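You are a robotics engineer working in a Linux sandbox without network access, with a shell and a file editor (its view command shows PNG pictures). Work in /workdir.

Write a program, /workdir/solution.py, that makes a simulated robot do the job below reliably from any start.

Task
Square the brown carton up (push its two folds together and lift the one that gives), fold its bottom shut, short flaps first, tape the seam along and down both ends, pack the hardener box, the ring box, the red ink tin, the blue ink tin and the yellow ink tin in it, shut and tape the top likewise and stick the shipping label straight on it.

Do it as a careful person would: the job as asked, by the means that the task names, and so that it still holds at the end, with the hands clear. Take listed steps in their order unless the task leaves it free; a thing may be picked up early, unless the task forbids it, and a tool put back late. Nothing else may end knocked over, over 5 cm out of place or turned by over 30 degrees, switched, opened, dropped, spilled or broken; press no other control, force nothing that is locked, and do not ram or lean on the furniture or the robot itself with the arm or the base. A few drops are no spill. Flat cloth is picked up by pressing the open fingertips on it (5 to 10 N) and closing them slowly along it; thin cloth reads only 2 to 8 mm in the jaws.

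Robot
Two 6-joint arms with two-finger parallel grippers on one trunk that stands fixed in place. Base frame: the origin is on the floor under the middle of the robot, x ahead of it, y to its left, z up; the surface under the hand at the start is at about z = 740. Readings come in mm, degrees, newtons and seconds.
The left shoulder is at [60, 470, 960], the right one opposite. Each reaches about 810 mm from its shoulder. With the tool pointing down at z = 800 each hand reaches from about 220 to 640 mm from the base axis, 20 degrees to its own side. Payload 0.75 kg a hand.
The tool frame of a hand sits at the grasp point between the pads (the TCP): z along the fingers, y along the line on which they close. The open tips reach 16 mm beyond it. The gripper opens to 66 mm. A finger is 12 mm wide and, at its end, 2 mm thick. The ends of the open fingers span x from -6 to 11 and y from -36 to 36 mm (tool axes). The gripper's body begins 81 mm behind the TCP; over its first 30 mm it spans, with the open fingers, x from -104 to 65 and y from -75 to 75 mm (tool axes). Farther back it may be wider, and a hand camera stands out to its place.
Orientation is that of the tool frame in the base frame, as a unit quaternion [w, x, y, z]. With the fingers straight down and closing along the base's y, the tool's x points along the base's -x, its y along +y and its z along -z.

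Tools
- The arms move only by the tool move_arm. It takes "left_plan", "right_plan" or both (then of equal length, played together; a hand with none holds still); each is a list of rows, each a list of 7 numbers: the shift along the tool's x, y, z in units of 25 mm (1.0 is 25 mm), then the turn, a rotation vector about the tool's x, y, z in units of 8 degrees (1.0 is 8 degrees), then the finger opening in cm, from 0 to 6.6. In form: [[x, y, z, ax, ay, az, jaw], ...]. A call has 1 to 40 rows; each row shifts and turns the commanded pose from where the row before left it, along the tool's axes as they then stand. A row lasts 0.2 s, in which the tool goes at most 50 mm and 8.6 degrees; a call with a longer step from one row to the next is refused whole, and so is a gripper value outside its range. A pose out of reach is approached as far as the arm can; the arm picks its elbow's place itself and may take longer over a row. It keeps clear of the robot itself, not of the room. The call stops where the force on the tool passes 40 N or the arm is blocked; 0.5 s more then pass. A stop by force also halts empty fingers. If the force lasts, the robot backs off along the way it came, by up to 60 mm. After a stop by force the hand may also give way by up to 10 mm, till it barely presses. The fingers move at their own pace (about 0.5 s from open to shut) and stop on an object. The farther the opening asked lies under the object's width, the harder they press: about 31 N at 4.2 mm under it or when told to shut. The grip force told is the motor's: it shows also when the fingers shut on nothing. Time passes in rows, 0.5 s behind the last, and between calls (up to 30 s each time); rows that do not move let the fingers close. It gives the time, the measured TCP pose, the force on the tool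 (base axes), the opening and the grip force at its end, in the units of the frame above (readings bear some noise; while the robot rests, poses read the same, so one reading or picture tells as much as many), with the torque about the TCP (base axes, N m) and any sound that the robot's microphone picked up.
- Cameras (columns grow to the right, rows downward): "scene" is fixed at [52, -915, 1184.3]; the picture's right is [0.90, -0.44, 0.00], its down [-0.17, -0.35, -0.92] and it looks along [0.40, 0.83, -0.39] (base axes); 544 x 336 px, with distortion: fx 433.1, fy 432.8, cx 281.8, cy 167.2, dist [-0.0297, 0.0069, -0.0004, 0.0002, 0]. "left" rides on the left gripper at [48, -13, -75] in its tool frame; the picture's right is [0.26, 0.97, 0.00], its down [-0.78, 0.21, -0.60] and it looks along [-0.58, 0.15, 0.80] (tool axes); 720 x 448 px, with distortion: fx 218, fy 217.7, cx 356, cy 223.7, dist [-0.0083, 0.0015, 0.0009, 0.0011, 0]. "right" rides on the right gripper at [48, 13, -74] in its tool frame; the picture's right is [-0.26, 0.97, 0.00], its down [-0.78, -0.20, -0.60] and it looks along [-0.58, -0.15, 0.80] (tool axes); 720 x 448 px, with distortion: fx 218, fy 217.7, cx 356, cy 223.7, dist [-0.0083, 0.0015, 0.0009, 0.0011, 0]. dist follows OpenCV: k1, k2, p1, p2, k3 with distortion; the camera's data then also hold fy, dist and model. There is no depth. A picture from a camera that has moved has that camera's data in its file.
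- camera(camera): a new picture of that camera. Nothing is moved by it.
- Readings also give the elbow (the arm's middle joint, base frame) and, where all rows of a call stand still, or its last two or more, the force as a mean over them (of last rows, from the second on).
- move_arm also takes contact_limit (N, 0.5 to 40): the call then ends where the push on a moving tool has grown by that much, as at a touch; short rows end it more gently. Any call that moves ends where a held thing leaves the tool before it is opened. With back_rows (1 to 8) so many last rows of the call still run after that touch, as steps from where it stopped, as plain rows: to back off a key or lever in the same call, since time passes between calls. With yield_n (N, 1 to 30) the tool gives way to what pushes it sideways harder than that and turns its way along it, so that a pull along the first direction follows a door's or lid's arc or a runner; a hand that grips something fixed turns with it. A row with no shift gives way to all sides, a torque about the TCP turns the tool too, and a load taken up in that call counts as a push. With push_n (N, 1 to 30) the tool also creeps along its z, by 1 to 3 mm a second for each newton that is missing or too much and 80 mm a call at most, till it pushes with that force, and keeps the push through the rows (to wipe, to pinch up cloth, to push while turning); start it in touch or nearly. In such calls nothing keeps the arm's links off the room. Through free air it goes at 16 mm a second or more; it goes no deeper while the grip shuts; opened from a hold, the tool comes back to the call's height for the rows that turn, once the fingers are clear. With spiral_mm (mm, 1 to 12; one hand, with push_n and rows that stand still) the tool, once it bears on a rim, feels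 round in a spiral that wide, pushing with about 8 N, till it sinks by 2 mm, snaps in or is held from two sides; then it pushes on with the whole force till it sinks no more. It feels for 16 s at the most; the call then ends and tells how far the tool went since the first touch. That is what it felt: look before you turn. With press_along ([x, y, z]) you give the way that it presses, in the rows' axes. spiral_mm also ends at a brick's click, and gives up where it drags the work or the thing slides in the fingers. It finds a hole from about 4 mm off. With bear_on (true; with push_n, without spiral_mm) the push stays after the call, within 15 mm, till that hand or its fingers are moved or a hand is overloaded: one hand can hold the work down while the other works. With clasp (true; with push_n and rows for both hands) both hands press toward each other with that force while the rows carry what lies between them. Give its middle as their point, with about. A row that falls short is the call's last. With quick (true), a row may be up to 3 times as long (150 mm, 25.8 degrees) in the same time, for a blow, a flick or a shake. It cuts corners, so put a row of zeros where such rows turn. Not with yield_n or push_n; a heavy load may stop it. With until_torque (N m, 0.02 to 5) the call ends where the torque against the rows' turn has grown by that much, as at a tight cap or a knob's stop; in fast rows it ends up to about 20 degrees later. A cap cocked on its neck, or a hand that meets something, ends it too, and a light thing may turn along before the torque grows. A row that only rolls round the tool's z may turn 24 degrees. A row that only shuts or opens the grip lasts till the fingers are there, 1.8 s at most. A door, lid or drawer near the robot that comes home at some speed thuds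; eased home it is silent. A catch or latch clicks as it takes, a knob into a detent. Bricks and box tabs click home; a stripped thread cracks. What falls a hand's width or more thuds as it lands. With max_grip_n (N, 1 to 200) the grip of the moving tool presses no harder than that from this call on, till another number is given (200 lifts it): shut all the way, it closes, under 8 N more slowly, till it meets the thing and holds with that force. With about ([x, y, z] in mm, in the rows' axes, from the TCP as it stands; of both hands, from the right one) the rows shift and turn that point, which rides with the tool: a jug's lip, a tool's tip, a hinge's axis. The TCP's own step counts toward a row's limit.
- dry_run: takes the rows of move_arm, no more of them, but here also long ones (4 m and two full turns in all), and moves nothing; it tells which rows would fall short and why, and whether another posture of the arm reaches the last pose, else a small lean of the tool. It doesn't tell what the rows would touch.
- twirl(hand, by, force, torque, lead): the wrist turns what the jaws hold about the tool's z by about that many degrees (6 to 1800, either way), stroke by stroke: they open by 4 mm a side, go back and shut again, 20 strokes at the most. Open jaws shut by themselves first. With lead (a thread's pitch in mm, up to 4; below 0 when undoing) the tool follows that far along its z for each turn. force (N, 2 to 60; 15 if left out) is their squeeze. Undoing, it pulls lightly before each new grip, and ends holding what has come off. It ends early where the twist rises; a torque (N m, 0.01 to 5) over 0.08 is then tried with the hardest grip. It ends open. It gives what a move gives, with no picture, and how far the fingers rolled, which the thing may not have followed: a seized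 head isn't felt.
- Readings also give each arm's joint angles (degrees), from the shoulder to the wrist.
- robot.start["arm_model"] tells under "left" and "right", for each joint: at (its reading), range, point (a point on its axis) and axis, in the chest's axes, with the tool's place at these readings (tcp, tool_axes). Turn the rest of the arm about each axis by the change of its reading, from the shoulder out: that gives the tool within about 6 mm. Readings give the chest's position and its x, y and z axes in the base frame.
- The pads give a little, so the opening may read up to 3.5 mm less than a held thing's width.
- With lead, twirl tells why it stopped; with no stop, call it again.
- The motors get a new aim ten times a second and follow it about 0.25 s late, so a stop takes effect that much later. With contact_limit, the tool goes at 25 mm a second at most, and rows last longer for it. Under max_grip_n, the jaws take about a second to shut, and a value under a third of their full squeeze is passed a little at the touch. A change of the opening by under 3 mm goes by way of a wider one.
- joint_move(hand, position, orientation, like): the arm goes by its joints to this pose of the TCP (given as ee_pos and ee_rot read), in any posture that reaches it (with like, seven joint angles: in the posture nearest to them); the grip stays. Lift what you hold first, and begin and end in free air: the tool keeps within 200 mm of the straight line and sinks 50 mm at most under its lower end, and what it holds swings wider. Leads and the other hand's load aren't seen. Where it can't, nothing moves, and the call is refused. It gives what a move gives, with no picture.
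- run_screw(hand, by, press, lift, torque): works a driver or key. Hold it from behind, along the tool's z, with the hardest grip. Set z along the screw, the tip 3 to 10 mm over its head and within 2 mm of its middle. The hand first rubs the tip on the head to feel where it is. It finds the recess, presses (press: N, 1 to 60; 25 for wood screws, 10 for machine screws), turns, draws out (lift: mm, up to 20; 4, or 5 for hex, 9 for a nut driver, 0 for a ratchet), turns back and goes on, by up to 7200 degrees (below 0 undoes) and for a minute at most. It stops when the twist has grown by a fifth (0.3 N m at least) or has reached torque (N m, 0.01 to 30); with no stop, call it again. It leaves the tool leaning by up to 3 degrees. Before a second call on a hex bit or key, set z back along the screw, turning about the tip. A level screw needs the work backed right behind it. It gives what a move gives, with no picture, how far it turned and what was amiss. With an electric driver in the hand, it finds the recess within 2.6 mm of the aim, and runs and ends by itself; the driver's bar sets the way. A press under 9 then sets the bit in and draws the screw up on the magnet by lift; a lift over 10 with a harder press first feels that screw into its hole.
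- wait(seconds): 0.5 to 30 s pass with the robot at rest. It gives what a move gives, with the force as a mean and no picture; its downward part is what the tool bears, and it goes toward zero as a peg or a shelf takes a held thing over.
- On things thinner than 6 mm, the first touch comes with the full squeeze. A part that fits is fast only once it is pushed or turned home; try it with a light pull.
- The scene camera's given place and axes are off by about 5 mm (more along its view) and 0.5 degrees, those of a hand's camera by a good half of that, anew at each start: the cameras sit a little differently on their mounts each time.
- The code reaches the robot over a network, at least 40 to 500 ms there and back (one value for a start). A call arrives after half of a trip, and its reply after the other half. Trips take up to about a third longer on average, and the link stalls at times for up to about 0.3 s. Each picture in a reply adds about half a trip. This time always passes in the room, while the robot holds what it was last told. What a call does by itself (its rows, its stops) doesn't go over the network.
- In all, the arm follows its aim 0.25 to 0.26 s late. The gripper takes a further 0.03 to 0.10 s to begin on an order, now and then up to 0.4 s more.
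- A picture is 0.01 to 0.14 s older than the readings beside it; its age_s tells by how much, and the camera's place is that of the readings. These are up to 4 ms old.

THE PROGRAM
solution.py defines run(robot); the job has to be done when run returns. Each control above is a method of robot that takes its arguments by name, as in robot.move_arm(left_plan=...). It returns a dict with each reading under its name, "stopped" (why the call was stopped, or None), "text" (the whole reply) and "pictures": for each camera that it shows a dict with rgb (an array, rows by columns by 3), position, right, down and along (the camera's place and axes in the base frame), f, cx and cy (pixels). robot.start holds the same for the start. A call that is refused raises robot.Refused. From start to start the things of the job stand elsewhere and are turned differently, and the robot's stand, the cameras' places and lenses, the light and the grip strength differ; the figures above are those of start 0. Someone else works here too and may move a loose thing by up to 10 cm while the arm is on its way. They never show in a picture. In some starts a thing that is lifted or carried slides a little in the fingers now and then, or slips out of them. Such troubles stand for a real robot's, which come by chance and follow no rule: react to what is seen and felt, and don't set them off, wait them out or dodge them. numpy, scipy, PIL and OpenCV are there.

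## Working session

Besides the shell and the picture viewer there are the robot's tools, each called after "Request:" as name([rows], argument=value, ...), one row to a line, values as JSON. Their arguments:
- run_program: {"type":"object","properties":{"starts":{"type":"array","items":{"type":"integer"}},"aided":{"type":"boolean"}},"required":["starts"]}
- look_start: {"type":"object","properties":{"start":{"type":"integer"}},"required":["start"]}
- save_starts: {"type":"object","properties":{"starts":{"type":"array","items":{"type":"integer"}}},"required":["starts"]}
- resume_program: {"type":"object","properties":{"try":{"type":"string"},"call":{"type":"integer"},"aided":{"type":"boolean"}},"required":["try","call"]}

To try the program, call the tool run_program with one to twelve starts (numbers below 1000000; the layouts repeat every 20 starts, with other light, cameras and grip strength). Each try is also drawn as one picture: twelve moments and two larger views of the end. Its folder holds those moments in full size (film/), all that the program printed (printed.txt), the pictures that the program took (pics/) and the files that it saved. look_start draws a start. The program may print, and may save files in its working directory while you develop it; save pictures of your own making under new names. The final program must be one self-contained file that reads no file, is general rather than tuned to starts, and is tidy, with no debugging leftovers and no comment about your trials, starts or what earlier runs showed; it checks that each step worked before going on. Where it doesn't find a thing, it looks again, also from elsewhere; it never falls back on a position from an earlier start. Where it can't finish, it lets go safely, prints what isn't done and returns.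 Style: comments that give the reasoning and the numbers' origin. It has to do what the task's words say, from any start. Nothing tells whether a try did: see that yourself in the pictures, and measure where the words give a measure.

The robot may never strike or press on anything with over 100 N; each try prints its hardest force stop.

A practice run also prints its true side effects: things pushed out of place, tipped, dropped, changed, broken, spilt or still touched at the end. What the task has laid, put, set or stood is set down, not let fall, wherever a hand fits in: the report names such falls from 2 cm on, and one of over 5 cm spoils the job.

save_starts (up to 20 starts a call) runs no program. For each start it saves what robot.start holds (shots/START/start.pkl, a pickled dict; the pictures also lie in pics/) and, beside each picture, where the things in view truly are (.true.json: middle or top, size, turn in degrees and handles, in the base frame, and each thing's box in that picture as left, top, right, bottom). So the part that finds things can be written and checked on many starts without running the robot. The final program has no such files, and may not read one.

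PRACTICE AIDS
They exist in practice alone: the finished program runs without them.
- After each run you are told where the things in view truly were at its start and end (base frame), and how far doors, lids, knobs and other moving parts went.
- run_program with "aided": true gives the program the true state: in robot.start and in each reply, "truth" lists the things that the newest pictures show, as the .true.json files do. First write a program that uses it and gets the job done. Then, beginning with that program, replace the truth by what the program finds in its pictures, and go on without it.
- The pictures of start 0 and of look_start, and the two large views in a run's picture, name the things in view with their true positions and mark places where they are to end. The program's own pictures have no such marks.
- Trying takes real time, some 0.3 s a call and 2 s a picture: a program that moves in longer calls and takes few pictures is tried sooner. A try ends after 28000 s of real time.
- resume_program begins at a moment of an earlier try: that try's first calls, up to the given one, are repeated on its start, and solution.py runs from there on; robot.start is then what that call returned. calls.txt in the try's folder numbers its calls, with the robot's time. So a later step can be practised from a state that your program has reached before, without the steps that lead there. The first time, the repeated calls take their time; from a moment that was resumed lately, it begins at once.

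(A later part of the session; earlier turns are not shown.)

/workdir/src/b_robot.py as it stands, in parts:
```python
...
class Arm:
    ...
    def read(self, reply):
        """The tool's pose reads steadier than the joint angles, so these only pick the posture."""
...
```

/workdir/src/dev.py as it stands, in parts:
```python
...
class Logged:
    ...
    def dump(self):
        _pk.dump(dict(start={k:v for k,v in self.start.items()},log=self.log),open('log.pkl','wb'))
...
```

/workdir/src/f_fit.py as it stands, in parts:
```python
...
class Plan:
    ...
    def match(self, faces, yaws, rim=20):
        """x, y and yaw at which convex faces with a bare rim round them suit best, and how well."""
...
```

```bash
cd /workdir && cat src/h_survey.py
```

```text
# ----------------------------------------------------------------------------------------------
# Survey and calibration
# ----------------------------------------------------------------------------------------------

# The ends of the open fingers as the hands' own cameras show them.
FINGER_ENDS = [np.array([(x, side * (OPEN / 2 + y), z) for z, xs, ys in ((18.5, (-3, 7.1), (1, 2.5)), (-14, (-9.4, 15), (1, 12.3)))
                         for x in xs for y in ys]) for side in (-1, 1)]


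def whiten(rig, views):
    """Take the light grey table as each camera's white."""
    spots = np.array([(x, y, TABLE) for x in range(320, 600, 10) for y in range(-700, 350, 10)])
    for camera in rig.white:
        colours = []
        for view in views:
            if view.camera == camera:
                pixels = view.project(spots)
                colours.append(sample(view.rgb, pixels)[view.inside(pixels) & (sample(view.free, pixels) > 0.99)])
        colours = np.vstack(colours)
        low, high = colours.min(1), colours.max(1)
        rig.white[camera] = np.median(colours[(low > 0.75 * high) & (low > 90) & (high < 250)], axis=0)


def portrait(views):
    """The fingers against a bright ground: each pixel at its brightest in the views of one hand."""
    view = copy.copy(views[0])
    view.rgb, view.paints = np.max([v.rgb for v in views], axis=0), {}
    view.free = np.ones_like(view.free)
    return view


def calibrate(rig, views, place):
    """Fit the errors of joints and camera mounts, with the flat carton's place, to its outline.
    The spreads are the sizes that such errors are said to have."""
    joints, sag, base, mount = [1.2] * 3 + [2.5] * 3, [0.1, 0.15, 0.5, 0.3], [5, 5, 5, 0.3, 0.3], [2, 2, 3] + [0.2] * 3
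    spread = [30, 30, 8] + 2 * (joints + sag + base + mount) + [5, 5, 10, 0.5, 0.5, 0.5]

    portraits = [portrait([view for view in views if view.camera == side]) for side in SIDES]

    def parts(numbers):
        _, left, right, scene = np.split(numbers, [3, 24, 45])
        for arm, own in ((rig.left, left), (rig.right, right)):
            arm.offsets, arm.sag = own[:6], np.r_[0, own[6:10], 0]
            arm.base = Pose(own[10:13]).turned(from_rotvec(np.r_[own[13:15], 0]), SHOULDER[arm.side])
            rig.mounts[arm.side] = Pose(own[15:18], from_rotvec(own[18:]))
        rig.mounts["scene"] = Pose(scene[:3], from_rotvec(scene[3:]))
        for view in views + portraits:
            view.place()
        return ([(views, "card", [on_table(*numbers[:3]) @ solid for solid in FLAT])]
                + [([view], "dark", [view.tool @ end for end in FINGER_ENDS]) for view in portraits])

    numbers, agreement = fit(parts, np.r_[place, np.zeros(48)], spread, [STAND_BLOCK],
                             reaches=(45, 30, 20, 12, 7, 4, 4))
    parts(numbers)
    return numbers[:3], agreement


def table_corner(views):
    """A frame in the table's near left corner, x along its left edge."""
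    plan = Plan(views, "light", TABLE, x=(60, 760), y=(-820, 800))
    light = plan.image > 0
    near = np.argmax(light.mean(1) > 0.3 * light.mean(1).max())
    left = np.argmax(np.cumsum((light[near:].mean(0) - 0.5) * (plan.points[0, :, 1] > 200)))
    # Tiles keep each piece of the outline ahead of the cameras.
    tiles = [slab((x, x + 100), (y - 100, y), (0, 0)) for x, y in [(x, 0) for x in range(100, 500, 100)]
             + [(0, y) for y in range(0, -1100, -100)]]
    numbers, _ = fit(lambda numbers: [(views, "light", [on_table(*numbers) @ tile for tile in tiles])],
                     [*plan.points[near, left, :2], 0], [20, 20, 2], [STAND_BLOCK], reaches=(25, 12, 6))
    return on_table(*numbers)


# Tool places (x, y, z) and attitudes from which the hands see the whole table. They differ in
# every joint, so that the calibration can tell the joints' errors apart.
SURVEY = {"left": [(250, 50, 1000, 15, 150, 180), (250, 300, 950, 60, 90, 150), (450, 250, 1050, 15, 330, 90),
                   (500, 250, 1000, 60, 60, 60), (250, -50, 900, 60, 60, 60), (400, 250, 1050, 30, 180, 0),
                   (350, -50, 1000, 30, 180, 330), (250, 200, 1000, 60, 180, 330)],
          "right": [(500, -300, 950, 15, 180, 60), (450, -200, 1000, 45, 270, 150), (300, -150, 900, 45, 90, 270),
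                    (350, -300, 950, 60, 150, 270), (200, -300, 1050, 45, 180, 0), (350, -650, 1100, 0, 0, 180),
                    (220, -580, 1000, 55, 240, 230), (350, -550, 1050, 45, 270, 150)]}
# Until they are found, low things may be anywhere and the leaflet anywhere at the back.
UNKNOWN = [block(Pose(), (0, 900), (-900, 900), (700, 830)), block(Pose(), (620, 900), (-600, 100), (700, 1020))]
WALL = 155.0                # a partition runs along the table's left edge, this far from it
SIGHT = rot_y(-8) @ Z       # the middle of the part of a hand's picture that the fingers leave free


class Bench:
    """What is where on the table."""

    def __init__(self, rig):
        self.rig = rig
        self.hardener = small_box("hardener box", "orange", 120, 36, 32)
        self.ring_box = small_box("ring box", "green", 75, 56, 24)
        self.tins = [InkTin(paint) for paint in ("red", "blue", "yellow")]
        self.items = [self.ring_box, *self.tins, self.hardener]
        self.carton, self.gun, self.feeder, self.leaflet = flat_carton(), TapeGun(), label_feeder(), leaflet()
        self.table = None
        self.false_alarm = False            # the last look took the carton for moved, and a better one did not
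        self.gun_home = None                # where the gun lay
        self.gun_fallen = False             # it has slipped out of the hand since it lay there
        self.gun_hangs = 0                  # the hold, while it hangs by its tail
        self.gun_grip = None                # the tool in the held gun's frame
        self.gun_shift = np.zeros(3)        # how far the loaded hand is off its reading
        self.tails_heard = None             # of a strip that is laid but not yet looked at
        self.in_hand = self.item_grasp = None       # the item in the left hand, and the tool in its frame
        self.packed = []
        self.label_grip, self.label_laid = None, False

    def blocks(self, *without):
        things = [self.carton, self.gun, self.feeder, self.leaflet, *self.items]
        return [part for thing in things if thing.pose and thing not in (*without, *self.packed, self.in_hand) for part in thing.blocks]

    def inset(self, point):
        """How far a point lies inside the table's near and left edges."""
        x, y, _ = self.table.inv() @ point
        return min(x, -y)

    def survey(self):
        rig, views = self.rig, []
        for places in zip(*SURVEY.values()):
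            travel(rig, UNKNOWN, **{side: Pose(place[:3], attitude(*place[3:])) for side, place in zip(SIDES, places)})
            views += [rig.look(side) for side in SIDES]
        views.append(rig.look("scene"))
        whiten(rig, views)
        place, _ = Plan(views, "card", TABLE + 10).match(FLAT, self.carton.yaws)
        place, agreement = calibrate(rig, views, place)
        note("calibration", (agreement,))
        if agreement < 0.75:
            raise Trouble("the flat carton was not seen clearly")
        self.carton.pose, self.table = on_table(*place), table_corner(views)
        rig.left.fixtures = [*ROBOT_BLOCKS, block(self.table, (-900, 900), (WALL, WALL + 200), (0, 900))]
        # The gun and the red tin share a colour, as do the leaflet's pictures and the carton.
        left, right, back = dict(y=(-250, 560)), dict(x=(130, 850), y=(-850, -250)), dict(x=(place[0] + 170, 950))
        for thing, area in [(self.leaflet, back), (self.feeder, left), (self.gun, right), *[(i, left) for i in self.items]]:
            thing.pose, agreement = thing.sought(views, **area)
            if agreement < 0.35:
                self.find(thing, **area)
        self.gun_home = self.gun.pose

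    def viewpoint(self, arm, target, azimuth, lean, distance, others=None, sight=None):
        """Joint angles at which a hand's camera looks at a point, from about the given side."""
        options, blocks = [], self.blocks()
        for swerve, tilt, spin, nearer in product((0, -30, 30, -60, 60), (0, -15, 15), range(0, 360, 90), (0, 60)):
            R = attitude(lean + tilt, azimuth + swerve, azimuth + swerve + spin)
            R, way = (R, R @ SIGHT) if sight is None else (R @ axes(sight, X).T, R[:, 2])
            pose = touching(target - (distance - nearer) * way, R, arm.eye.p)
            room, q = ease(arm, [pose], blocks, held=arm.held, others=others)
            cost = (abs(swerve) + 2 * abs(tilt) + nearer / 2 + spin % 180 / 3 + np.abs(q - arm.q).max() / 5) / 20
            options.append((min(room, 20) - cost, q))
        return best(options, "look", -10)[0]

    def view_from(self, arm, target, azimuth, lean, distance):
        others = balls_of(self.rig.right if arm is self.rig.left else self.rig.left)
        travel(self.rig, self.blocks(), **{arm.side: self.viewpoint(arm, target, azimuth, lean, distance, others)})
        return self.rig.look(arm.side)

    def find(self, thing, **area):
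        """Look for a thing from several sides, round where it was last seen."""
        middle = thing.blocks[0][0].p
        arm = self.rig.left if middle[1] > -50 else self.rig.right
        area = area or dict(x=(middle[0] - 220, middle[0] + 220), y=(middle[1] - 300, middle[1] + 300))
        views, found = [self.rig.look("scene")] if arm is self.rig.right else [], []
        if arm.held is None:
            arm.jaw = OPEN
        for swerve, lean in ((0, 30), (70, 30), (-70, 30), (0, 5), (140, 20)):
            with suppress(Trouble):
                views.append(self.view_from(arm, middle, homeward(arm, middle) + swerve, lean, 380))
                pose, agreement = thing.sought(views, self.blocks(thing), **area)
                note("find", (agreement, pose))
                found.append((agreement, pose))
                if agreement > thing.sure:
                    break
                if agreement > 0.35:
                    thing.pose = pose
                    middle = thing.blocks[0][0].p
        if roomiest(found[-3:])[0] < min(thing.sure, 0.5):
            raise Trouble(f"the {thing.name} was not found")
        thing.pose = roomiest(found[-3:])[1]

    def stayed(self, thing, views, within=8.0):
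        """Bring a thing's pose up to date from close by. False if it is not where it was."""
        before = thing.pose
        pose, agreement = thing.fitted(views, before, self.blocks(thing))
        note(thing.name, (agreement, pose.p - before.p))
        if agreement < 0.4:
            self.find(thing)
            return False
        thing.pose = pose
        return np.linalg.norm(pose.p - before.p) < within and abs(wrap(pose.yaw - before.yaw)) < within

    def views_round(self, target, swerves=(0, 40), lean=40, distance=400):
        """Pictures of a point from all three cameras, the hands' so far round from their shoulders.
        A hand that holds the tape gun stays where it is."""
        rig, ends = self.rig, {}
        others = balls_of(rig.right) if rig.right.load else None
        for arm, swerve in zip(rig.arms.values(), swerves):
            if not arm.load:
                ends[arm.side] = self.viewpoint(arm, target, homeward(arm, target) + swerve, lean, distance, others)
                others = balls_of(arm, ends[arm.side])
        travel(rig, self.blocks(), **ends)
        for arm in rig.arms.values():
            if arm.held is None and arm.jaw < OPEN:
                rig.grip(arm, OPEN)
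        return [rig.look(camera) for camera in rig.mounts]

    def sight_carton(self, model, starts, spread, views=()):
        """Find the numbers, near one of the starts, for which model(numbers) is the carton as it
        now stands. Unless the given views show that, the hands go and look, and the place where they
        see most card is tried too: the first two numbers shift the carton."""
        def solids(numbers):
            return [corners(part) for part in model(numbers).blocks]

        self.carton = model(starts[0])
        blocks = [STAND_BLOCK, *self.blocks(self.carton)]
        for swerves in (None, (0, 40), (-40, 80))[not views:]:
            if swerves:
                views = [*views, *self.views_round(self.carton.pose.p, swerves)]
                plan = Plan(views, "card", self.carton.pose.p[2], x=(130, 620), y=(-450, 450), blocks=blocks)
                middle = np.median(plan.points[plan.image > plan.image.max() - 0.4], axis=0)
                starts = [*starts, starts[-1] + np.pad((middle - model(starts[-1]).pose.p)[:2], (0, len(spread) - 2))]
            for rough, start in product((False, True), starts):
                guess = cover_best(views, "taped card", solids, start, 3 * np.array(spread)) if rough else start
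                numbers, agreement = fit(lambda numbers: [(views, "taped card", solids(numbers))], guess, spread, blocks)
                note("carton", (agreement, numbers))
                if agreement > 0.62:
                    self.carton = model(numbers)
                    return numbers
        raise Trouble("the carton does not stand as it should")

    def sight_standing(self, flaps=(3, 3, 3, 3), views=()):
        """Bring the standing carton up to date; `flaps` is how uncertain its upper flaps' angles are."""
        carton = self.carton

        def model(numbers):
            return carton.but(pose=Pose((*numbers[:2], carton.pose.p[2]), rot_z(numbers[2])),
                              shear=numbers[3], upper=numbers[4:])

        self.sight_carton(model, [[*carton.place, carton.shear, *carton.upper]], [20, 20, 8, 4, *flaps], views)
        tell("seen")
        return self.carton

    def carton_stayed(self, views=None):
        """A last look before the carton is touched, good to about 5 mm. False, with the carton
        found anew, if it is not where it was."""
        carton, views = self.carton, views or [self.rig.look(camera) for camera in self.rig.mounts]
        if isinstance(carton, Thing):
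            return self.stayed(carton, views, within=13)

        def model(numbers):
            return carton.but(pose=carton.pose.moved([*numbers[:2], 0]).turned(rot_z(numbers[2])))

        numbers, agreement = fit(lambda numbers: [(views, "taped card", [corners(part) for part in model(numbers).blocks])],
                                 np.zeros(3), [10, 10, 4], [STAND_BLOCK, *self.blocks(carton)], reaches=(15, 9, 5, 4))
        note("carton still", (agreement, numbers))
        if agreement > 0.45 and np.linalg.norm(numbers * (1, 1, 2)) < 8 or self.false_alarm:
            self.false_alarm = False
            return True
        self.false_alarm = np.linalg.norm(self.sight_carton(model, [np.zeros(3)], [30, 30, 8])) < 6
        return False
```

```bash
cd /workdir && cat final.sh && ./final.sh && wc solution.py && for w in 100 110 120 130; do awk -v w=$w 'length>w' solution.py | wc -l; done; python3 -m pyflakes solution.py 2>&1 | head; python3 -c "import black" ; python3 -c "import yapf"; python3 -c "import autopep8"; head -40 solution.py
```

```text
#!/bin/bash
# final.sh : the clean program -> solution.py
cd /workdir; cat src/[a-y]_*.py | grep -vE '^\s*(note|tell|trace|ishow|gshow|lshow|say|checkpoint)\(.*\)$' > solution.py
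python3 -m py_compile solution.py; grep -nE '\b(note|tell|trace|ishow|gshow|lshow|say|checkpoint)\(' solution.py; python3 -m pyflakes solution.py 2>/dev/null; wc -l solution.py
3041 solution.py
  3041  19249 150419 solution.py
249
120
42
7
python3.13: No module named pyflakes
import copy
import re
from contextlib import suppress
from itertools import product

import cv2
import numpy as np
from scipy.optimize import least_squares
from scipy.spatial.transform import Rotation

# ----------------------------------------------------------------------------------------------
# Geometry. Lengths are in mm, angles in degrees, in the robot's base frame unless said otherwise.
# ----------------------------------------------------------------------------------------------

X, Y, Z = np.eye(3)
TABLE = 740.0


def vec(*numbers):
    return np.array(numbers, float)


def unit(v):
    v = np.asarray(v, float)
    return v / np.linalg.norm(v)


def rot(axis, degrees):
    return Rotation.from_rotvec(unit(axis) * np.radians(degrees)).as_matrix()


def rotvec(R):
    return np.degrees(Rotation.from_matrix(R).as_rotvec())


def from_rotvec(degrees):
    return Rotation.from_rotvec(np.radians(degrees)).as_matrix()


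def cos(degrees):Traceback (most recent call last):
  File "<string>", line 1, in <module>
    import black
ModuleNotFoundError: No module named 'black'
Traceback (most recent call last):
  File "<string>", line 1, in <module>
    import yapf
ModuleNotFoundError: No module named 'yapf'
Traceback (most recent call last):
  File "<string>", line 1, in <module>
    import autopep8
ModuleNotFoundError: No module named 'autopep8'
```

```bash
cd /workdir && awk 'length>120 {print FILENAME":"FNR":"$0}' src/[a-y]_*.py | grep -vE ':\s*(note|tell)\('
```

```text
src/g_things.py:79:        place, _ = Plan(views, self.cue or paint, TABLE + height, blocks=blocks, **area).match(solids, self.yaws, rim=12)
src/g_things.py:107:        return [([view], self.looks[0][0], [face for face, out in faces if (pose.inv() @ view.pose.p - face[0]) @ out > 0] or [LID])
src/g_things.py:114:            (x, y, _), _ = Plan(views, self.cue, TABLE + 48, blocks=blocks, **area).match([drum(0, 0, 4, [0])], [0], rim=12)
src/g_things.py:130:STRIP = np.array([(x, y, z) for x, y in np.linspace((-57, 84), (-25, 21), 4) for z in (7, 31, 55.5)])      # to the roller
src/g_things.py:194:    deck = [slab((-59, -38), (-27, 79), (75, 75)), slab((38, 59), (-27, 79), (75, 75)), slab((-59, 59), (57, 79), (75, 75))]
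src/g_things.py:204:    return Thing("leaflet", [("taped card", pictures)], [((0, 305), (-210, 210), (-150, 5))], range(-30, 31, 4), lean=face)
src/h_survey.py:8:FINGER_ENDS = [np.array([(x, side * (OPEN / 2 + y), z) for z, xs, ys in ((18.5, (-3, 7.1), (1, 2.5)), (-14, (-9.4, 15), (1, 12.3)))
src/h_survey.py:112:        return [part for thing in things if thing.pose and thing not in (*without, *self.packed, self.in_hand) for part in thing.blocks]
src/h_survey.py:135:        for thing, area in [(self.leaflet, back), (self.feeder, left), (self.gun, right), *[(i, left) for i in self.items]]:
src/h_survey.py:224:                numbers, agreement = fit(lambda numbers: [(views, "taped card", solids(numbers))], guess, spread, blocks)
src/h_survey.py:253:        numbers, agreement = fit(lambda numbers: [(views, "taped card", [corners(part) for part in model(numbers).blocks])],
src/i_items.py:24:    middles = [(x, y, height / 2) for x in np.linspace(r - length / 2, length / 2 - r, 4) for y in (r - width / 2, width / 2 - r)]
src/i_items.py:117:    numbers, agreement = fit(lambda numbers: [([view], paint, [view.tool @ seen(numbers).inv() @ solid for solid in solids])],
src/j_square.py:33:    room = min(gap_of_blocks(swept, [STAND_BLOCK, *blocks]), bench.inset(flat.p) - 70, bench.inset(flat @ (160 * X)) - 70)
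src/j_square.py:43:    for flat in [now, *(on_table(*place) for place in product(range(300, 440, 20), range(-220, -50, 20), (-100, -90, -80)))]:
src/j_square.py:65:    rig.move(step=12, **{side: [(start @ grip).moved(5 * Z), Press(start @ grip, -5 * Z)] for side, grip in grips.items()})
src/j_square.py:138:    rig.move(right=[at_right_fold(flat, back).moved(up * Z) for back, up in ((120, 0), (105, 0), (95, 1), (88, 50))], step=8)
src/j_square.py:170:        travel(rig, bench.blocks(), left=at_left_fold(flat, 22 + angle / 3).ahead(-90), right=at_right_fold(flat, angle).ahead(-80))
src/k_turn.py:81:        ways[side] = [Press(way[0].moved(-LIFT * Z), way[0].force), *way, Press(way[-1].moved(-LIFT * Z), way[-1].force)]
src/k_turn.py:94:    rig.move(step=4, **{side: [way[-1], way[-1].moved(0), way[-1].moved(25 * outward[side])] for side, way in ways.items()})
src/k_turn.py:105:        plans = [turn_plan(bench, stages, walls, range(-60, 61, 15), [(20, 20), (33, 33)]) for walls in (FLANK_OF, END_OF)]
src/l_flaps.py:13:    return min(gap_of_blocks(carton.blocks, [STAND_BLOCK, *bench.blocks(bench.carton)]), min(map(bench.inset, feet)) + 50)
src/l_flaps.py:20:    return carton.wall(k) @ touching(vec(x, 0, SHORT_HINGE + z) - 8 * heading(azimuth), attitude(abs(lean), azimuth, azimuth))
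src/l_flaps.py:31:                     *(astride(stage, k, lean, -20, -PINCH_DEPTH) for stage in stages), astride(stages[-1], k, lean, -20, 35)]
src/l_flaps.py:43:    stages = [carton.but(shear=0.0).at(*(carton.place + part * (place - carton.place))) for part in np.linspace(0, 1, 4)]
src/l_flaps.py:56:    go([(carton, 35 - 55 * sin(a - 4), 55 * cos(a - 4)) for a in range(0, 91, 15)] + [(stages[0], -24, -PINCH_DEPTH)], step=9)
src/l_flaps.py:101:        return {side: [on_long_flap(carton, FLANK_OF[side], there, way, R) for there in angles(carton.upper[FLANK_OF[side]])]
src/m_gun.py:62:        room = ease(arm, [above, above.toward(grasp, 0.5), grasp], bench.blocks(bench.gun), 50, near=inverse("right", above))[0]
src/m_gun.py:85:           ((0, 130, 290), (25, 160, 280), (50, 190, 270), (50, 190, 230), (45, 120, 200), (35, 60, 150), (22, 20, 85), (12, 2, 15))]
src/m_gun.py:128:            way = [first.moved(60 * Z), first.moved(8 * Z), Press(first, -push * Z), Press(last, -push * Z), last.moved(60 * Z)]
src/m_gun.py:151:                options.append((min(room, laying_room, 15 - abs(lean) / 10 - abs(askew) / 4), lean, hold, askew, lift, q))
src/m_gun.py:233:    grasp, flat = (pose.moved(gun.pose.R @ gun_slid(bench)) for pose in (gun_grasp(bench, gun.pose)[1], gun.pose @ GUN_TAKEN))
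src/m_tape.py:36:    stroke = [(SIDE_X + 35, low, STEEP), (SIDE_X, HALF_HEIGHT - 12, STEEP - 4, -6 * X), (SIDE_X + 5, TOP_Z + 15, STEEP - 4),
src/m_tape.py:40:    return min(room, ease(rig.left, [across_seam(carton, 70), across_seam(carton, 0), beside_seam(carton, 30)], blocks)[0]), q
src/m_tape.py:67:    stopped = rig.move(right=[hand_at(carton, bench.gun_grip, *spot) for spot in spots], step=step, turn=min(step / 2, 3))
src/m_tape.py:183:    tails = [tape_share(carton, rig.look(side), Pose(R=rot_z(180 * k)) @ Pose((HALF_LENGTH, 0, HALF_HEIGHT), rot_y(90)), (9, 46))
src/n_pack.py:149:        blocks = [block(carton.pose @ other.pose, *extents) for other in bench.packed if other is not item for extents in other.body]
src/n_pack.py:160:    travel(rig, bench.blocks(), right=bench.viewpoint(rig.right, bench.carton.pose.p, -100, 45, 450, balls_of(rig.left)))
src/o_label.py:54:        grip, lowest = touching(np.zeros(3), rot_z(swerve) @ axes(X, roll * Y), (HEEL + TOE) / 2), 14 + swerve ** 2 / 300
src/o_label.py:120:    R, q = pressing_plan(bench, np.vstack([arm_balls("left", inverse("left", nip @ grip, left.q), 0) for nip in nips[::4]]))
src/o_label.py:165:                    (dab(spot, x + 6, 14, R), dab(spot, x, 6, R), *[Press(dab(spot, x, 0, R), -6 * Z)] * 2, dab(spot, x, 3, R))], step=8)
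src/o_label.py:167:    pose, agreement = Thing("label", [("light", [LABEL])], [], (0, 180)).fitted(bench.views_round(spot.p, lean=30), spot)
```

```bash
cd /workdir && cp -r src keep/src_097b && cat > tools/wrap.py <<'E'
import tokenize,io,ast,glob,re,sys
W=120
def once(src,skip):
    lines=src.split('\n'); toks=list(tokenize.generate_tokens(io.StringIO(src).readline)); stack=[]; c={}
    for i,t in enumerate(toks):
        r,col=t.start
        if stack and i and toks[i-1].end[0]==r and (toks[i-1].string==',' or t.string in('for','if','+','and','or')) and t.type!=tokenize.NL:
            c.setdefault(r,[]).append((len(stack),col,stack[-1],t.string))
        if t.type==tokenize.OP and t.string in '([{': stack.append(t.end[1])
        if t.type==tokenize.OP and t.string in ')]}': stack.pop()
    for r,l in enumerate(lines,1):
        if len(l)>W and not re.match(r'\s*(note|tell)\(',l) and l not in skip:
            o=[]
            for d,col,ind,s in c.get(r,[]):
                a,b=l[:col].rstrip(),' '*ind+l[col:]
                if len(a)<=W and len(b)<=W: o.append((d*30-(12 if s=='for' else 0)+(15 if s in '+ and or if' else 0)+abs(len(a)-len(b))/5,a,b))
            if not o: skip.add(l); print('!!',l); continue
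            _,a,b=min(o); print(a); print(b); lines[r-1:r]=[a,b]; return '\n'.join(lines)
for f in sorted(glob.glob('/workdir/src/[a-y]_*.py')):
    s0=s=open(f).read(); skip=set()
    while (n:=once(s,skip)): s=n
    assert ast.dump(ast.parse(s))==ast.dump(ast.parse(s0)); open(f,'w').write(s)
E
python3 tools/wrap.py
```

```text
        place, _ = Plan(views, self.cue or paint, TABLE + height, blocks=blocks, **area).match(solids,
                                                                                               self.yaws, rim=12)
        return [([view], self.looks[0][0],
                 [face for face, out in faces if (pose.inv() @ view.pose.p - face[0]) @ out > 0] or [LID])
            (x, y, _), _ = Plan(views, self.cue, TABLE + 48, blocks=blocks,
                                **area).match([drum(0, 0, 4, [0])], [0], rim=12)
STRIP = np.array([(x, y, z) for x, y in np.linspace((-57, 84), (-25, 21), 4)
                  for z in (7, 31, 55.5)])      # to the roller
    deck = [slab((-59, -38), (-27, 79), (75, 75)),
            slab((38, 59), (-27, 79), (75, 75)), slab((-59, 59), (57, 79), (75, 75))]
    return Thing("leaflet", [("taped card", pictures)],
                 [((0, 305), (-210, 210), (-150, 5))], range(-30, 31, 4), lean=face)
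FINGER_ENDS = [np.array([(x, side * (OPEN / 2 + y), z)
                         for z, xs, ys in ((18.5, (-3, 7.1), (1, 2.5)), (-14, (-9.4, 15), (1, 12.3)))
        return [part for thing in things if thing.pose and thing not in (*without, *self.packed, self.in_hand)
                for part in thing.blocks]
        for thing, area in [(self.leaflet, back), (self.feeder, left),
                            (self.gun, right), *[(i, left) for i in self.items]]:
                numbers, agreement = fit(lambda numbers: [(views, "taped card", solids(numbers))],
                                         guess, spread, blocks)
        numbers, agreement = fit(lambda numbers: [(views, "taped card",
                                                   [corners(part) for part in model(numbers).blocks])],
    middles = [(x, y, height / 2) for x in np.linspace(r - length / 2, length / 2 - r, 4)
               for y in (r - width / 2, width / 2 - r)]
    numbers, agreement = fit(lambda numbers: [([view], paint,
                                               [view.tool @ seen(numbers).inv() @ solid for solid in solids])],
    room = min(gap_of_blocks(swept, [STAND_BLOCK, *blocks]),
               bench.inset(flat.p) - 70, bench.inset(flat @ (160 * X)) - 70)
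    for flat in [now,
                 *(on_table(*place) for place in product(range(300, 440, 20), range(-220, -50, 20), (-100, -90, -80)))]:
    rig.move(step=12,
             **{side: [(start @ grip).moved(5 * Z), Press(start @ grip, -5 * Z)] for side, grip in grips.items()})
    rig.move(right=[at_right_fold(flat, back).moved(up * Z) for back, up in ((120, 0), (105, 0), (95, 1), (88, 50))],
             step=8)
        travel(rig, bench.blocks(), left=at_left_fold(flat, 22 + angle / 3).ahead(-90),
               right=at_right_fold(flat, angle).ahead(-80))
        ways[side] = [Press(way[0].moved(-LIFT * Z), way[0].force), *way,
                      Press(way[-1].moved(-LIFT * Z), way[-1].force)]
    rig.move(step=4,
             **{side: [way[-1], way[-1].moved(0), way[-1].moved(25 * outward[side])] for side, way in ways.items()})
        plans = [turn_plan(bench, stages, walls, range(-60, 61, 15), [(20, 20), (33, 33)])
                 for walls in (FLANK_OF, END_OF)]
    return min(gap_of_blocks(carton.blocks, [STAND_BLOCK, *bench.blocks(bench.carton)]),
               min(map(bench.inset, feet)) + 50)
    return carton.wall(k) @ touching(vec(x, 0, SHORT_HINGE + z) - 8 * heading(azimuth),
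                                     attitude(abs(lean), azimuth, azimuth))
                     *(astride(stage, k, lean, -20, -PINCH_DEPTH) for stage in stages),
                     astride(stages[-1], k, lean, -20, 35)]
    stages = [carton.but(shear=0.0).at(*(carton.place + part * (place - carton.place)))
              for part in np.linspace(0, 1, 4)]
    go([(carton, 35 - 55 * sin(a - 4), 55 * cos(a - 4)) for a in range(0, 91, 15)] + [(stages[0], -24, -PINCH_DEPTH)],
       step=9)
        return {side: [on_long_flap(carton, FLANK_OF[side], there, way, R)
                       for there in angles(carton.upper[FLANK_OF[side]])]
        room = ease(arm, [above, above.toward(grasp, 0.5), grasp],
                    bench.blocks(bench.gun), 50, near=inverse("right", above))[0]
           ((0, 130, 290), (25, 160, 280), (50, 190, 270), (50, 190, 230),
            (45, 120, 200), (35, 60, 150), (22, 20, 85), (12, 2, 15))]
            way = [first.moved(60 * Z), first.moved(8 * Z), Press(first, -push * Z),
                   Press(last, -push * Z), last.moved(60 * Z)]
                options.append((min(room, laying_room, 15 - abs(lean) / 10 - abs(askew) / 4),
                                lean, hold, askew, lift, q))
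    grasp, flat = (pose.moved(gun.pose.R @ gun_slid(bench))
                   for pose in (gun_grasp(bench, gun.pose)[1], gun.pose @ GUN_TAKEN))
    stroke = [(SIDE_X + 35, low, STEEP), (SIDE_X, HALF_HEIGHT - 12, STEEP - 4, -6 * X),
              (SIDE_X + 5, TOP_Z + 15, STEEP - 4),
    return min(room,
               ease(rig.left, [across_seam(carton, 70), across_seam(carton, 0), beside_seam(carton, 30)], blocks)[0]), q
    stopped = rig.move(right=[hand_at(carton, bench.gun_grip, *spot) for spot in spots],
                       step=step, turn=min(step / 2, 3))
    tails = [tape_share(carton, rig.look(side),
                        Pose(R=rot_z(180 * k)) @ Pose((HALF_LENGTH, 0, HALF_HEIGHT), rot_y(90)), (9, 46))
        blocks = [block(carton.pose @ other.pose, *extents)
                  for other in bench.packed if other is not item for extents in other.body]
    travel(rig, bench.blocks(),
           right=bench.viewpoint(rig.right, bench.carton.pose.p, -100, 45, 450, balls_of(rig.left)))
        grip, lowest = touching(np.zeros(3), rot_z(swerve) @ axes(X, roll * Y),
                                (HEEL + TOE) / 2), 14 + swerve ** 2 / 300
    R, q = pressing_plan(bench,
                         np.vstack([arm_balls("left", inverse("left", nip @ grip, left.q), 0) for nip in nips[::4]]))
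                    (dab(spot, x + 6, 14, R), dab(spot, x, 6, R),
                     *[Press(dab(spot, x, 0, R), -6 * Z)] * 2, dab(spot, x, 3, R))], step=8)
    pose, agreement = Thing("label", [("light", [LABEL])], [],
                            (0, 180)).fitted(bench.views_round(spot.p, lean=30), spot)
```

```bash
cd /workdir && cat src/o_label.py src/j_square.py
```

```text
# ----------------------------------------------------------------------------------------------
# The label. Its frame sits in its middle, x pointing away from the end by which it is held.
# ----------------------------------------------------------------------------------------------

LABEL = slab((-57, 57), (-38, 38), (0, 0))
NIP = vec(-44, 0, 0)                # where the fingertips take it
FREE = 101.0                        # its length beyond them
# Its slope at the fingertips as it is peeled, as its far end lands and as it is let go. The
# lower finger is a wedge of 24 degrees, which must stay off the carton.
PEELING, LANDING, LYING = 30.0, 12.0, 20.0


def label_on_feeder(feeder):
    return feeder.pose @ Pose(75 * Z, rot_z(90))


def label_spot(carton):
    """As the leaflet shows it: lengthwise, between the seam and a long edge."""
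    return carton.pose @ Pose((0, 41, HALF_HEIGHT))


def nip_at(label, slope, shift=0.0):
    """A frame on the label between the fingertips."""
    return label @ Pose(NIP + shift, rot_y(slope))


def hanging(droop=20.5):
    """Points along the held label from the nip on. Its weight bends it like a beam."""
    slopes = droop * (1 - (1 - np.arange(0.1, 1, 0.2)) ** 3)
    steps = np.column_stack([cos(slopes), 0 * slopes, -sin(slopes)]) * FREE / 5
    return np.vstack([np.zeros(3), np.cumsum(steps, axis=0)])


def peeling(feeder):
    """The nip on its way to the label, on it, and once it is peeled off at a steady slope."""
    label, drawn = label_on_feeder(feeder), 160 * vec(1 - cos(PEELING), 0, sin(PEELING))
    return [nip_at(label, PEELING, shift) for shift in (-45 * X, 0, drawn, drawn + 60 * Z)]


def laying(carton, lowest):
    """The nip high over the carton, just over it, as the label's far end lands, and on down."""
    spot, landed = label_spot(carton), FREE * X - rot_y(LANDING) @ hanging()[-1]
    return [nip_at(spot, PEELING, 110 * Z), nip_at(spot, LANDING, landed + 16 * Z), nip_at(spot, LANDING, landed),
            nip_at(spot, LANDING + 3, vec(5.5, 0, 32)), nip_at(spot, LYING, vec(lowest ** 2 / 200, 0, lowest))]


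def label_plan(bench, carton):
    """The room to take the label to a carton, the tool in the nip's frame, how low it can go
    there, and the first joint angles. The hand may come in askew, as long as its pads lie flat."""
    options, blocks = [], [*bench.blocks(bench.carton, bench.feeder), bench.feeder.blocks[0]]
    for roll, swerve in product((1, -1), (0, -20, 20, -40, -60)):
        grip, lowest = touching(np.zeros(3), rot_z(swerve) @ axes(X, roll * Y),
                                (HEEL + TOE) / 2), 14 + swerve ** 2 / 300
        off, on = ([nip @ grip for nip in nips] for nips in (peeling(bench.feeder), laying(carton, lowest)))
        poses = [*off, *(off[-1].toward(on[0], part) for part in (1 / 3, 2 / 3)), *on]
        room, q = ease(bench.rig.left, poses, blocks, 0)
        room = min(room + 8, ease(bench.rig.left, poses[:2], carton.blocks, 26, near=q)[0])
        options.append((min(room, 15) - abs(swerve) / 8, grip, lowest, q))
    return roomiest(options)


def dab(spot, x, height, R):
    return spot @ touching(vec(x, 0, height), R, HEEL)


def sight_label(rig, grip):
    """The tool in the nip's frame as the other cameras show it, or None if the hand is empty."""
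    views = [rig.look("right"), rig.look("scene")]

    def seen(numbers):
        return Pose((*numbers[:2], 0), rot_z(numbers[2])) @ grip

    def parts(numbers):
        line, nip = hanging(numbers[3]), rig.left.pose @ seen(numbers).inv()
        return [(views, "light", [nip @ [p + y * Y for p in line[k:k + 2] for y in (-38, 38)] for k in range(5)])]

    numbers, agreement = fit(parts, [0, 0, 0, 20.5], [3, 5, 4, 2], reaches=(15, 9, 5, 3))
    note("label in hand", (agreement, numbers[:3], numbers[3]))
    return seen(numbers) if agreement > 0.25 else None


def peel_label(bench, grip, q):
    """False if the feeder was no longer in its place."""
    rig, arm, feeder = bench.rig, bench.rig.left, bench.feeder
    rig.grip(arm, 26)
    watch = bench.viewpoint(rig.right, label_on_feeder(feeder).p, -110, 50, 400, balls_of(arm, q))
    travel(rig, bench.blocks(), left=q - arm.error(q), right=watch)
    if not bench.stayed(feeder, [rig.look(camera) for camera in rig.mounts]):
        return False
    _, on, off, up = (nip @ grip for nip in peeling(feeder))
    rig.settle(arm)
    rig.move(left=on, step=8)
    rig.settle(arm, within=1)
    rig.grip(arm, 0, max_grip_n=15)
    rig.stay(arm, 3)
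    rig.move(left=off, step=4)
    rig.move(left=up, step=15)
    return True


def pressing_plan(bench, others):
    """The right hand's orientation on the label, and its joint angles above it."""
    arm, spot, options = bench.rig.right, label_spot(bench.carton), []
    for lean, spin in product((5, 15, 25), (180, 200, 220, 0)):
        R = attitude(lean, spin, spin)
        room, q = ease(arm, [dab(spot, 70, 130, R), dab(spot, 52, 0, R)], bench.blocks(bench.carton), 44, others=others)
        options.append((min(room, 15) - lean / 10 - spin % 180 / 10, R, q - arm.error(q)))
    return best(options, "press the label on", -6)


def lay_label(bench, grip, lowest):
    """The left hand lands the label's far end, and lets go once the right one has pinned it."""
    rig, left, right = bench.rig, bench.rig.left, bench.rig.right
    rig.grip(right, 44)
    left.held = np.column_stack([grip.inv() @ hanging()[[2, 4]], (40, 40)])
    rig.move(left=laying(bench.carton, lowest)[0] @ grip, step=15)
    bench.carton_stayed()
    spot, nips = label_spot(bench.carton), laying(bench.carton, lowest)
    R, q = pressing_plan(bench,
                         np.vstack([arm_balls("left", inverse("left", nip @ grip, left.q), 0) for nip in nips[::4]]))
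    travel(rig, bench.blocks(), left=left.joints_for(nips[0] @ grip, left.q), right=q)
    rig.move(left=nips[1] @ grip, step=10)
    left.held, bench.label_grip, grip = None, None, sight_label(rig, grip)
    if grip is None:
        return
    rig.move(left=nips[1] @ grip, step=4)
    rig.settle(left, within=1)
    bench.label_laid = True
    rig.move(left=[nip @ grip for nip in nips[2:]], step=3)
    rig.move(right=dab(spot, 40, 15, R), step=15)
    rig.settle(right)
    rig.move(right=[dab(spot, 40, 2, R), Press(dab(spot, 40, 0, R), -6 * Z)], step=4)
    # The lower finger is drawn backward off the glue.
    left.jaw, released, back = 10, left.goal.moved(4 * Z), -spot.R[:, 0]
    rig.move(left=[released] * 3)
    rig.move(left=released.moved(30 * back), step=3)
    away = left.joints_for(released.moved(70 * back + 130 * Y + 80 * Z), left.q)
    rig.move(left=[released.moved(45 * back + 30 * Z), in_range(left.q + wrap(away - left.q))], step=20)
    rig.move(right=[dab(spot, 40, 3, R), dab(spot, 50, 40, R)], step=8)


def place_label(bench):
    for _ in range(5):
        if bench.label_grip:
            lay_label(bench, *bench.label_grip)
        if bench.label_laid:
            return
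        if label_plan(bench, bench.carton)[0] < -3:
            move_carton(bench, taping_place(bench, bench.carton))
        grip, lowest, q = best([label_plan(bench, bench.carton)], "take the label", -8)
        if peel_label(bench, grip, q):
            bench.label_grip = grip, lowest
    raise Trouble("the label could not be peeled off")


def press_label(bench):
    """Dab by dab, from the pinned end on."""
    rig, spot = bench.rig, label_spot(bench.carton)
    R, q = pressing_plan(bench, balls_of(rig.left))
    rig.right.jaw = 44
    travel(rig, bench.blocks(), right=q)
    rig.move(right=dab(spot, 56, 20, R), step=15)
    rig.settle(rig.right)
    rig.move(right=[goal for x in np.linspace(50, -50, 9) for goal in
                    (dab(spot, x + 6, 14, R), dab(spot, x, 6, R),
                     *[Press(dab(spot, x, 0, R), -6 * Z)] * 2, dab(spot, x, 3, R))], step=8)
    rig.move(right=dab(spot, -20, 130, R), step=20)
    pose, agreement = Thing("label", [("light", [LABEL])], [],
                            (0, 180)).fitted(bench.views_round(spot.p, lean=30), spot)
    note("label", (agreement, (spot.inv() @ pose).p, (spot.inv() @ pose).yaw))
    if agreement < 0.4 or abs((spot.inv() @ pose).yaw) > 5:
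        raise Trouble("the label does not lie straight on the carton")


# ----------------------------------------------------------------------------------------------
# Squaring the carton up. Places are given in the flat carton's frame.
# ----------------------------------------------------------------------------------------------

# The way up: the end walls' angle, the push along the diagonal between the folds and the push
# down the right wall (N), and the leans of the left and of the right hand. The diagonal's lever
# grows with the angle, so its push falls off. The push down the wall, well over the joints'
# friction, keeps the fingertips in the crease. The left hand leans away from the rising wall.
RISE = np.array([(2, 24, 0, 19, 18), (7, 23, 0, 19, 18), (13, 17, 0, 20, 18), (20, 10, 3, 22, 18),
                 (30, 7, 5, 24, 18), (38, 5.4, 6, 26, 17.5), (45, 4, 7, 28, 17), (60, 3, 9, 32, 15),
                 (72, 2.5, 10, 36, 13), (80, 2, 10, 40, 10), (88, 1.5, 10, 48, 8)])
# The four creases spring back by 45 degrees, so they are bent that far past square.
FOLDED, OVERBENT = 2.0, 135.0


def at_left_fold(flat, lean):
    """The toe stands on the table. At a lean of 19 degrees the heel is then as high as the crease."""
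    return flat @ touching(vec(-110, 0, (TOE - HEEL)[0] * sin(lean)), attitude(lean, 180, 180), HEEL)


def at_right_fold(flat, angle):
    """The heel on the crease. In the flat carton the push has a lever of only 3.2 mm, and each
    millimetre that a fingertip is off its crease takes half a millimetre from that."""
    lean = np.interp(angle, RISE[:, 0], RISE[:, 4])
    return flat @ touching(vec(110 + 160 * cos(angle), 0, BOARD + 160 * sin(angle)), attitude(lean, 0, 0), HEEL)


def squaring_room(bench, flat):
    rig, blocks = bench.rig, bench.blocks(bench.carton)
    swept = [part for angle in (FOLDED, OVERBENT) for part in lying(*flat.p[:2], flat.yaw, angle).blocks]
    room = min(gap_of_blocks(swept, [STAND_BLOCK, *blocks]),
               bench.inset(flat.p) - 70, bench.inset(flat @ (160 * X)) - 70)
    if room < 0:
        return room
    return min(room, ease(rig.left, [at_left_fold(flat, lean) for lean in RISE[[0, -1], 3]], blocks)[0],
               ease(rig.right, [at_right_fold(flat, angle) for angle in (FOLDED, 80, OVERBENT)], blocks)[0])


def squaring_place(bench, now):
    """Where both hands have room for the whole move, best square to the robot and close by."""
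    options = []
    for flat in [now,
                 *(on_table(*place) for place in product(range(300, 440, 20), range(-220, -50, 20), (-100, -90, -80)))]:
        way = np.hypot(np.linalg.norm(flat.p - now.p), flat.yaw - now.yaw)
        options.append((min(squaring_room(bench, flat), 22) - way / 25 + 4 * (flat is now), flat))
    return best(options, "square the carton up", -5)[0]


def drag_flat(bench, start, target, angle):
    """Slide the flat carton along with a hand on each half: fingertips grip better than the table.
    If it stands partly open, they press it flat again."""
    rig, blocks, height = bench.rig, bench.blocks(bench.carton), 160 * sin(angle - FOLDED)
    grips, above = {}, {}
    for arm, x, z in ((rig.left, -80, 8), (rig.right, 200, 12)):
        options = []
        for y, lean, spin in product((0, -40, 40), (5, 20, 33), (0, 180)):
            azimuth = homeward(arm, start @ vec(x, y, z)) - start.yaw
            grip = touching(vec(x, y, z), attitude(lean, azimuth, azimuth + spin))
            room, q = ease(arm, [(start @ grip).moved((70 + height) * Z), start @ grip, target @ grip], blocks)
            options.append((min(room, 25) - lean / 10 - abs(y) / 20 - spin / 100, grip, q))
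        grips[arm.side], above[arm.side] = best(options, "slide the carton along", -5)
    travel(rig, bench.blocks(), **above)
    if not bench.carton_stayed():
        return
    rig.move(step=12,
             **{side: [(start @ grip).moved(5 * Z), Press(start @ grip, -5 * Z)] for side, grip in grips.items()})
    rig.work(limit=4, within=13, **{side: [Press(start.toward(target, part) @ grip, -5 * Z) for part in (0.3, 0.65, 1)]
                                   for side, grip in grips.items()})
    rig.move(step=12, **{arm.side: [arm.pose, arm.pose.moved((60 + height) * Z)] for arm in rig.arms.values()})
    if isinstance(bench.carton, Thing):
        bench.carton.pose = target
    else:
        sight_lying(bench, target, angle)


def rising(flat, angle, diagonal, downward, lean):
    """Both hands' goals for a line of RISE."""
    push = -diagonal * unit((220 + 160 * cos(angle), 0, 160 * sin(angle))) - downward * vec(cos(angle), 0, sin(angle))
    return (Press(at_left_fold(flat, lean), flat.R @ vec(-push[0], 0, -2 - diagonal / 7)),
            Press(at_right_fold(flat, angle), flat.R @ push))


def touch_crease(rig, crease, along):
    """The right heel comes up to its crease. The joints stick alike each time that they go the same
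    way, so if it is off, it goes that way again, lower or higher. Gives how much too high it is.
    Too high is the worse, since it may then slip over the fold."""
    arm = rig.right
    for _ in range(5):
        rig.move(right=[crease.moved(15 * along), Press(crease, -2 * along)], step=4)
        miss = (arm.pose @ HEEL - crease @ HEEL)[2]
        note("heel", (miss,))
        if -1.1 < miss < 0.6:
            break
        arm.bias += arm.joints_for(crease.moved(-0.7 * (miss + 0.2) * Z), arm.q) - arm.goal_q
    return miss


def raise_walls(rig, flat, angle, harder, higher):
    """From above the two folds: push them together, lift the right one and take it over.
    Gives how far above its crease the right heel was read to be."""
    along, left, right = flat.R[:, 0], rig.left, rig.right

    def follow(goals, step):
        """Gives how far apart the folds are then."""
        if goals and rig.move(*map(list, zip(*goals)), step=step):
            raise Trouble("the carton jams as it is opened")
        tell("rise", "scene")
        return np.linalg.norm(right.pose @ HEEL - left.pose @ HEEL)

    flat = flat.moved(higher * Z - 6 * along)       # the right hand shoves the carton against the left one
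    stop, beside = Press(at_left_fold(flat, 19), -2 * Z), at_right_fold(flat, angle).moved(13 * along)
    rig.move(stop.moved(15 * Z), beside.moved(15 * Z), step=15)
    rig.settle(left, right)
    rig.move(stop, beside, step=5)
    bias = right.bias.copy()
    height = higher + touch_crease(rig, at_right_fold(flat, angle), along)
    goals = [rising(flat, max(there, angle), diagonal + harder * (there < 10), downward, lean)
             for there, diagonal, downward, lean, _ in RISE[RISE[:, 0] > angle - 4]]
    apart, right.bias = follow(goals[:2], 3), bias
    closer = apart - follow(goals[2:6], 6)
    note("closer", (closer,))
    # By 38 degrees the folds come 19 mm closer. If not, the carton has risen whole, like a board.
    if closer < 8:
        follow([rising(flat, max(there, angle), 10, 0, 19) for there in (30, 20, 10, 0)], 6)
        rig.move([stop, stop.moved(60 * Z - 20 * along)], [beside, beside.moved(60 * Z)], step=8)
        return height
    follow(goals[6:], 6)
    # Pressed down with 10 N, the carton stays put without the left hand.
    stop, more = left.goal, -np.clip(10 - right.force[2], 0, 6) * Z
    rig.move(right=Press(right.goal, right.push + more))
    rig.move(left=stop.moved(6 * Z - 15 * along), step=4)
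    rig.move(left=stop.moved(130 * Z - 170 * along))
    tell("alone", "scene")
    rig.move(right=[Press(at_right_fold(flat, over), more - push * Z) for over, push in ((100, 10), (115, 7))], step=6)
    tell("115", "scene")
    rig.move(right=Press(at_right_fold(flat, OVERBENT), more - 4 * Z), step=3)
    rig.stay(right, 20)                     # held there, the creases set a little more
    tell("over", "scene")
    rig.move(right=[at_right_fold(flat, back).moved(up * Z) for back, up in ((120, 0), (105, 0), (95, 1), (88, 50))],
             step=8)
    return height


def as_it_lies(carton):
    """The frame under its front wall, and the angle of its end walls, which is seen to 2 degrees."""
    if isinstance(carton, Thing):
        return carton.pose, FOLDED
    angle = carton.shear + 90
    return on_table(*carton.wall(3).p[:2], carton.pose.yaw), angle if angle > FOLDED + 2.5 else FOLDED


def sight_lying(bench, flat, angle):
    bench.sight_carton(lambda numbers: lying(*numbers[:3], np.clip(numbers[3], FOLDED, 110)),
                       [[*flat.p[:2], flat.yaw, there] for there in (angle, 25)], [20, 25, 6, 25])


def square_up(bench):
    rig, harder, higher = bench.rig, 0, 0
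    if isinstance(bench.carton, Carton):
        sight_lying(bench, *as_it_lies(bench.carton))
    for _ in range(12):
        flat, angle = as_it_lies(bench.carton)
        if angle > 74:                      # the short flaps, folded in between the walls, do the rest
            return
        place = squaring_place(bench, flat)
        if place is not flat:
            drag_flat(bench, flat, place, angle)
            flat, angle = as_it_lies(bench.carton)
            if squaring_room(bench, flat) < 0:
                continue
        rig.left.jaw = rig.right.jaw = OPEN
        travel(rig, bench.blocks(), left=at_left_fold(flat, 22 + angle / 3).ahead(-90),
               right=at_right_fold(flat, angle).ahead(-80))
        if bench.carton_stayed():
            flat = as_it_lies(bench.carton)[0]
            bench.carton = lying(*flat.p[:2], flat.yaw, angle)
            height = raise_walls(rig, flat, angle, harder, higher)
            sight_lying(bench, flat, 85)
            tell("squared")
            # The heights read are good to a millimetre, so a further try errs the other way.
            harder, higher = min(harder + 3, 6), 1 if height < -0.2 else -1
    raise Trouble("the carton does not stay square")
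```

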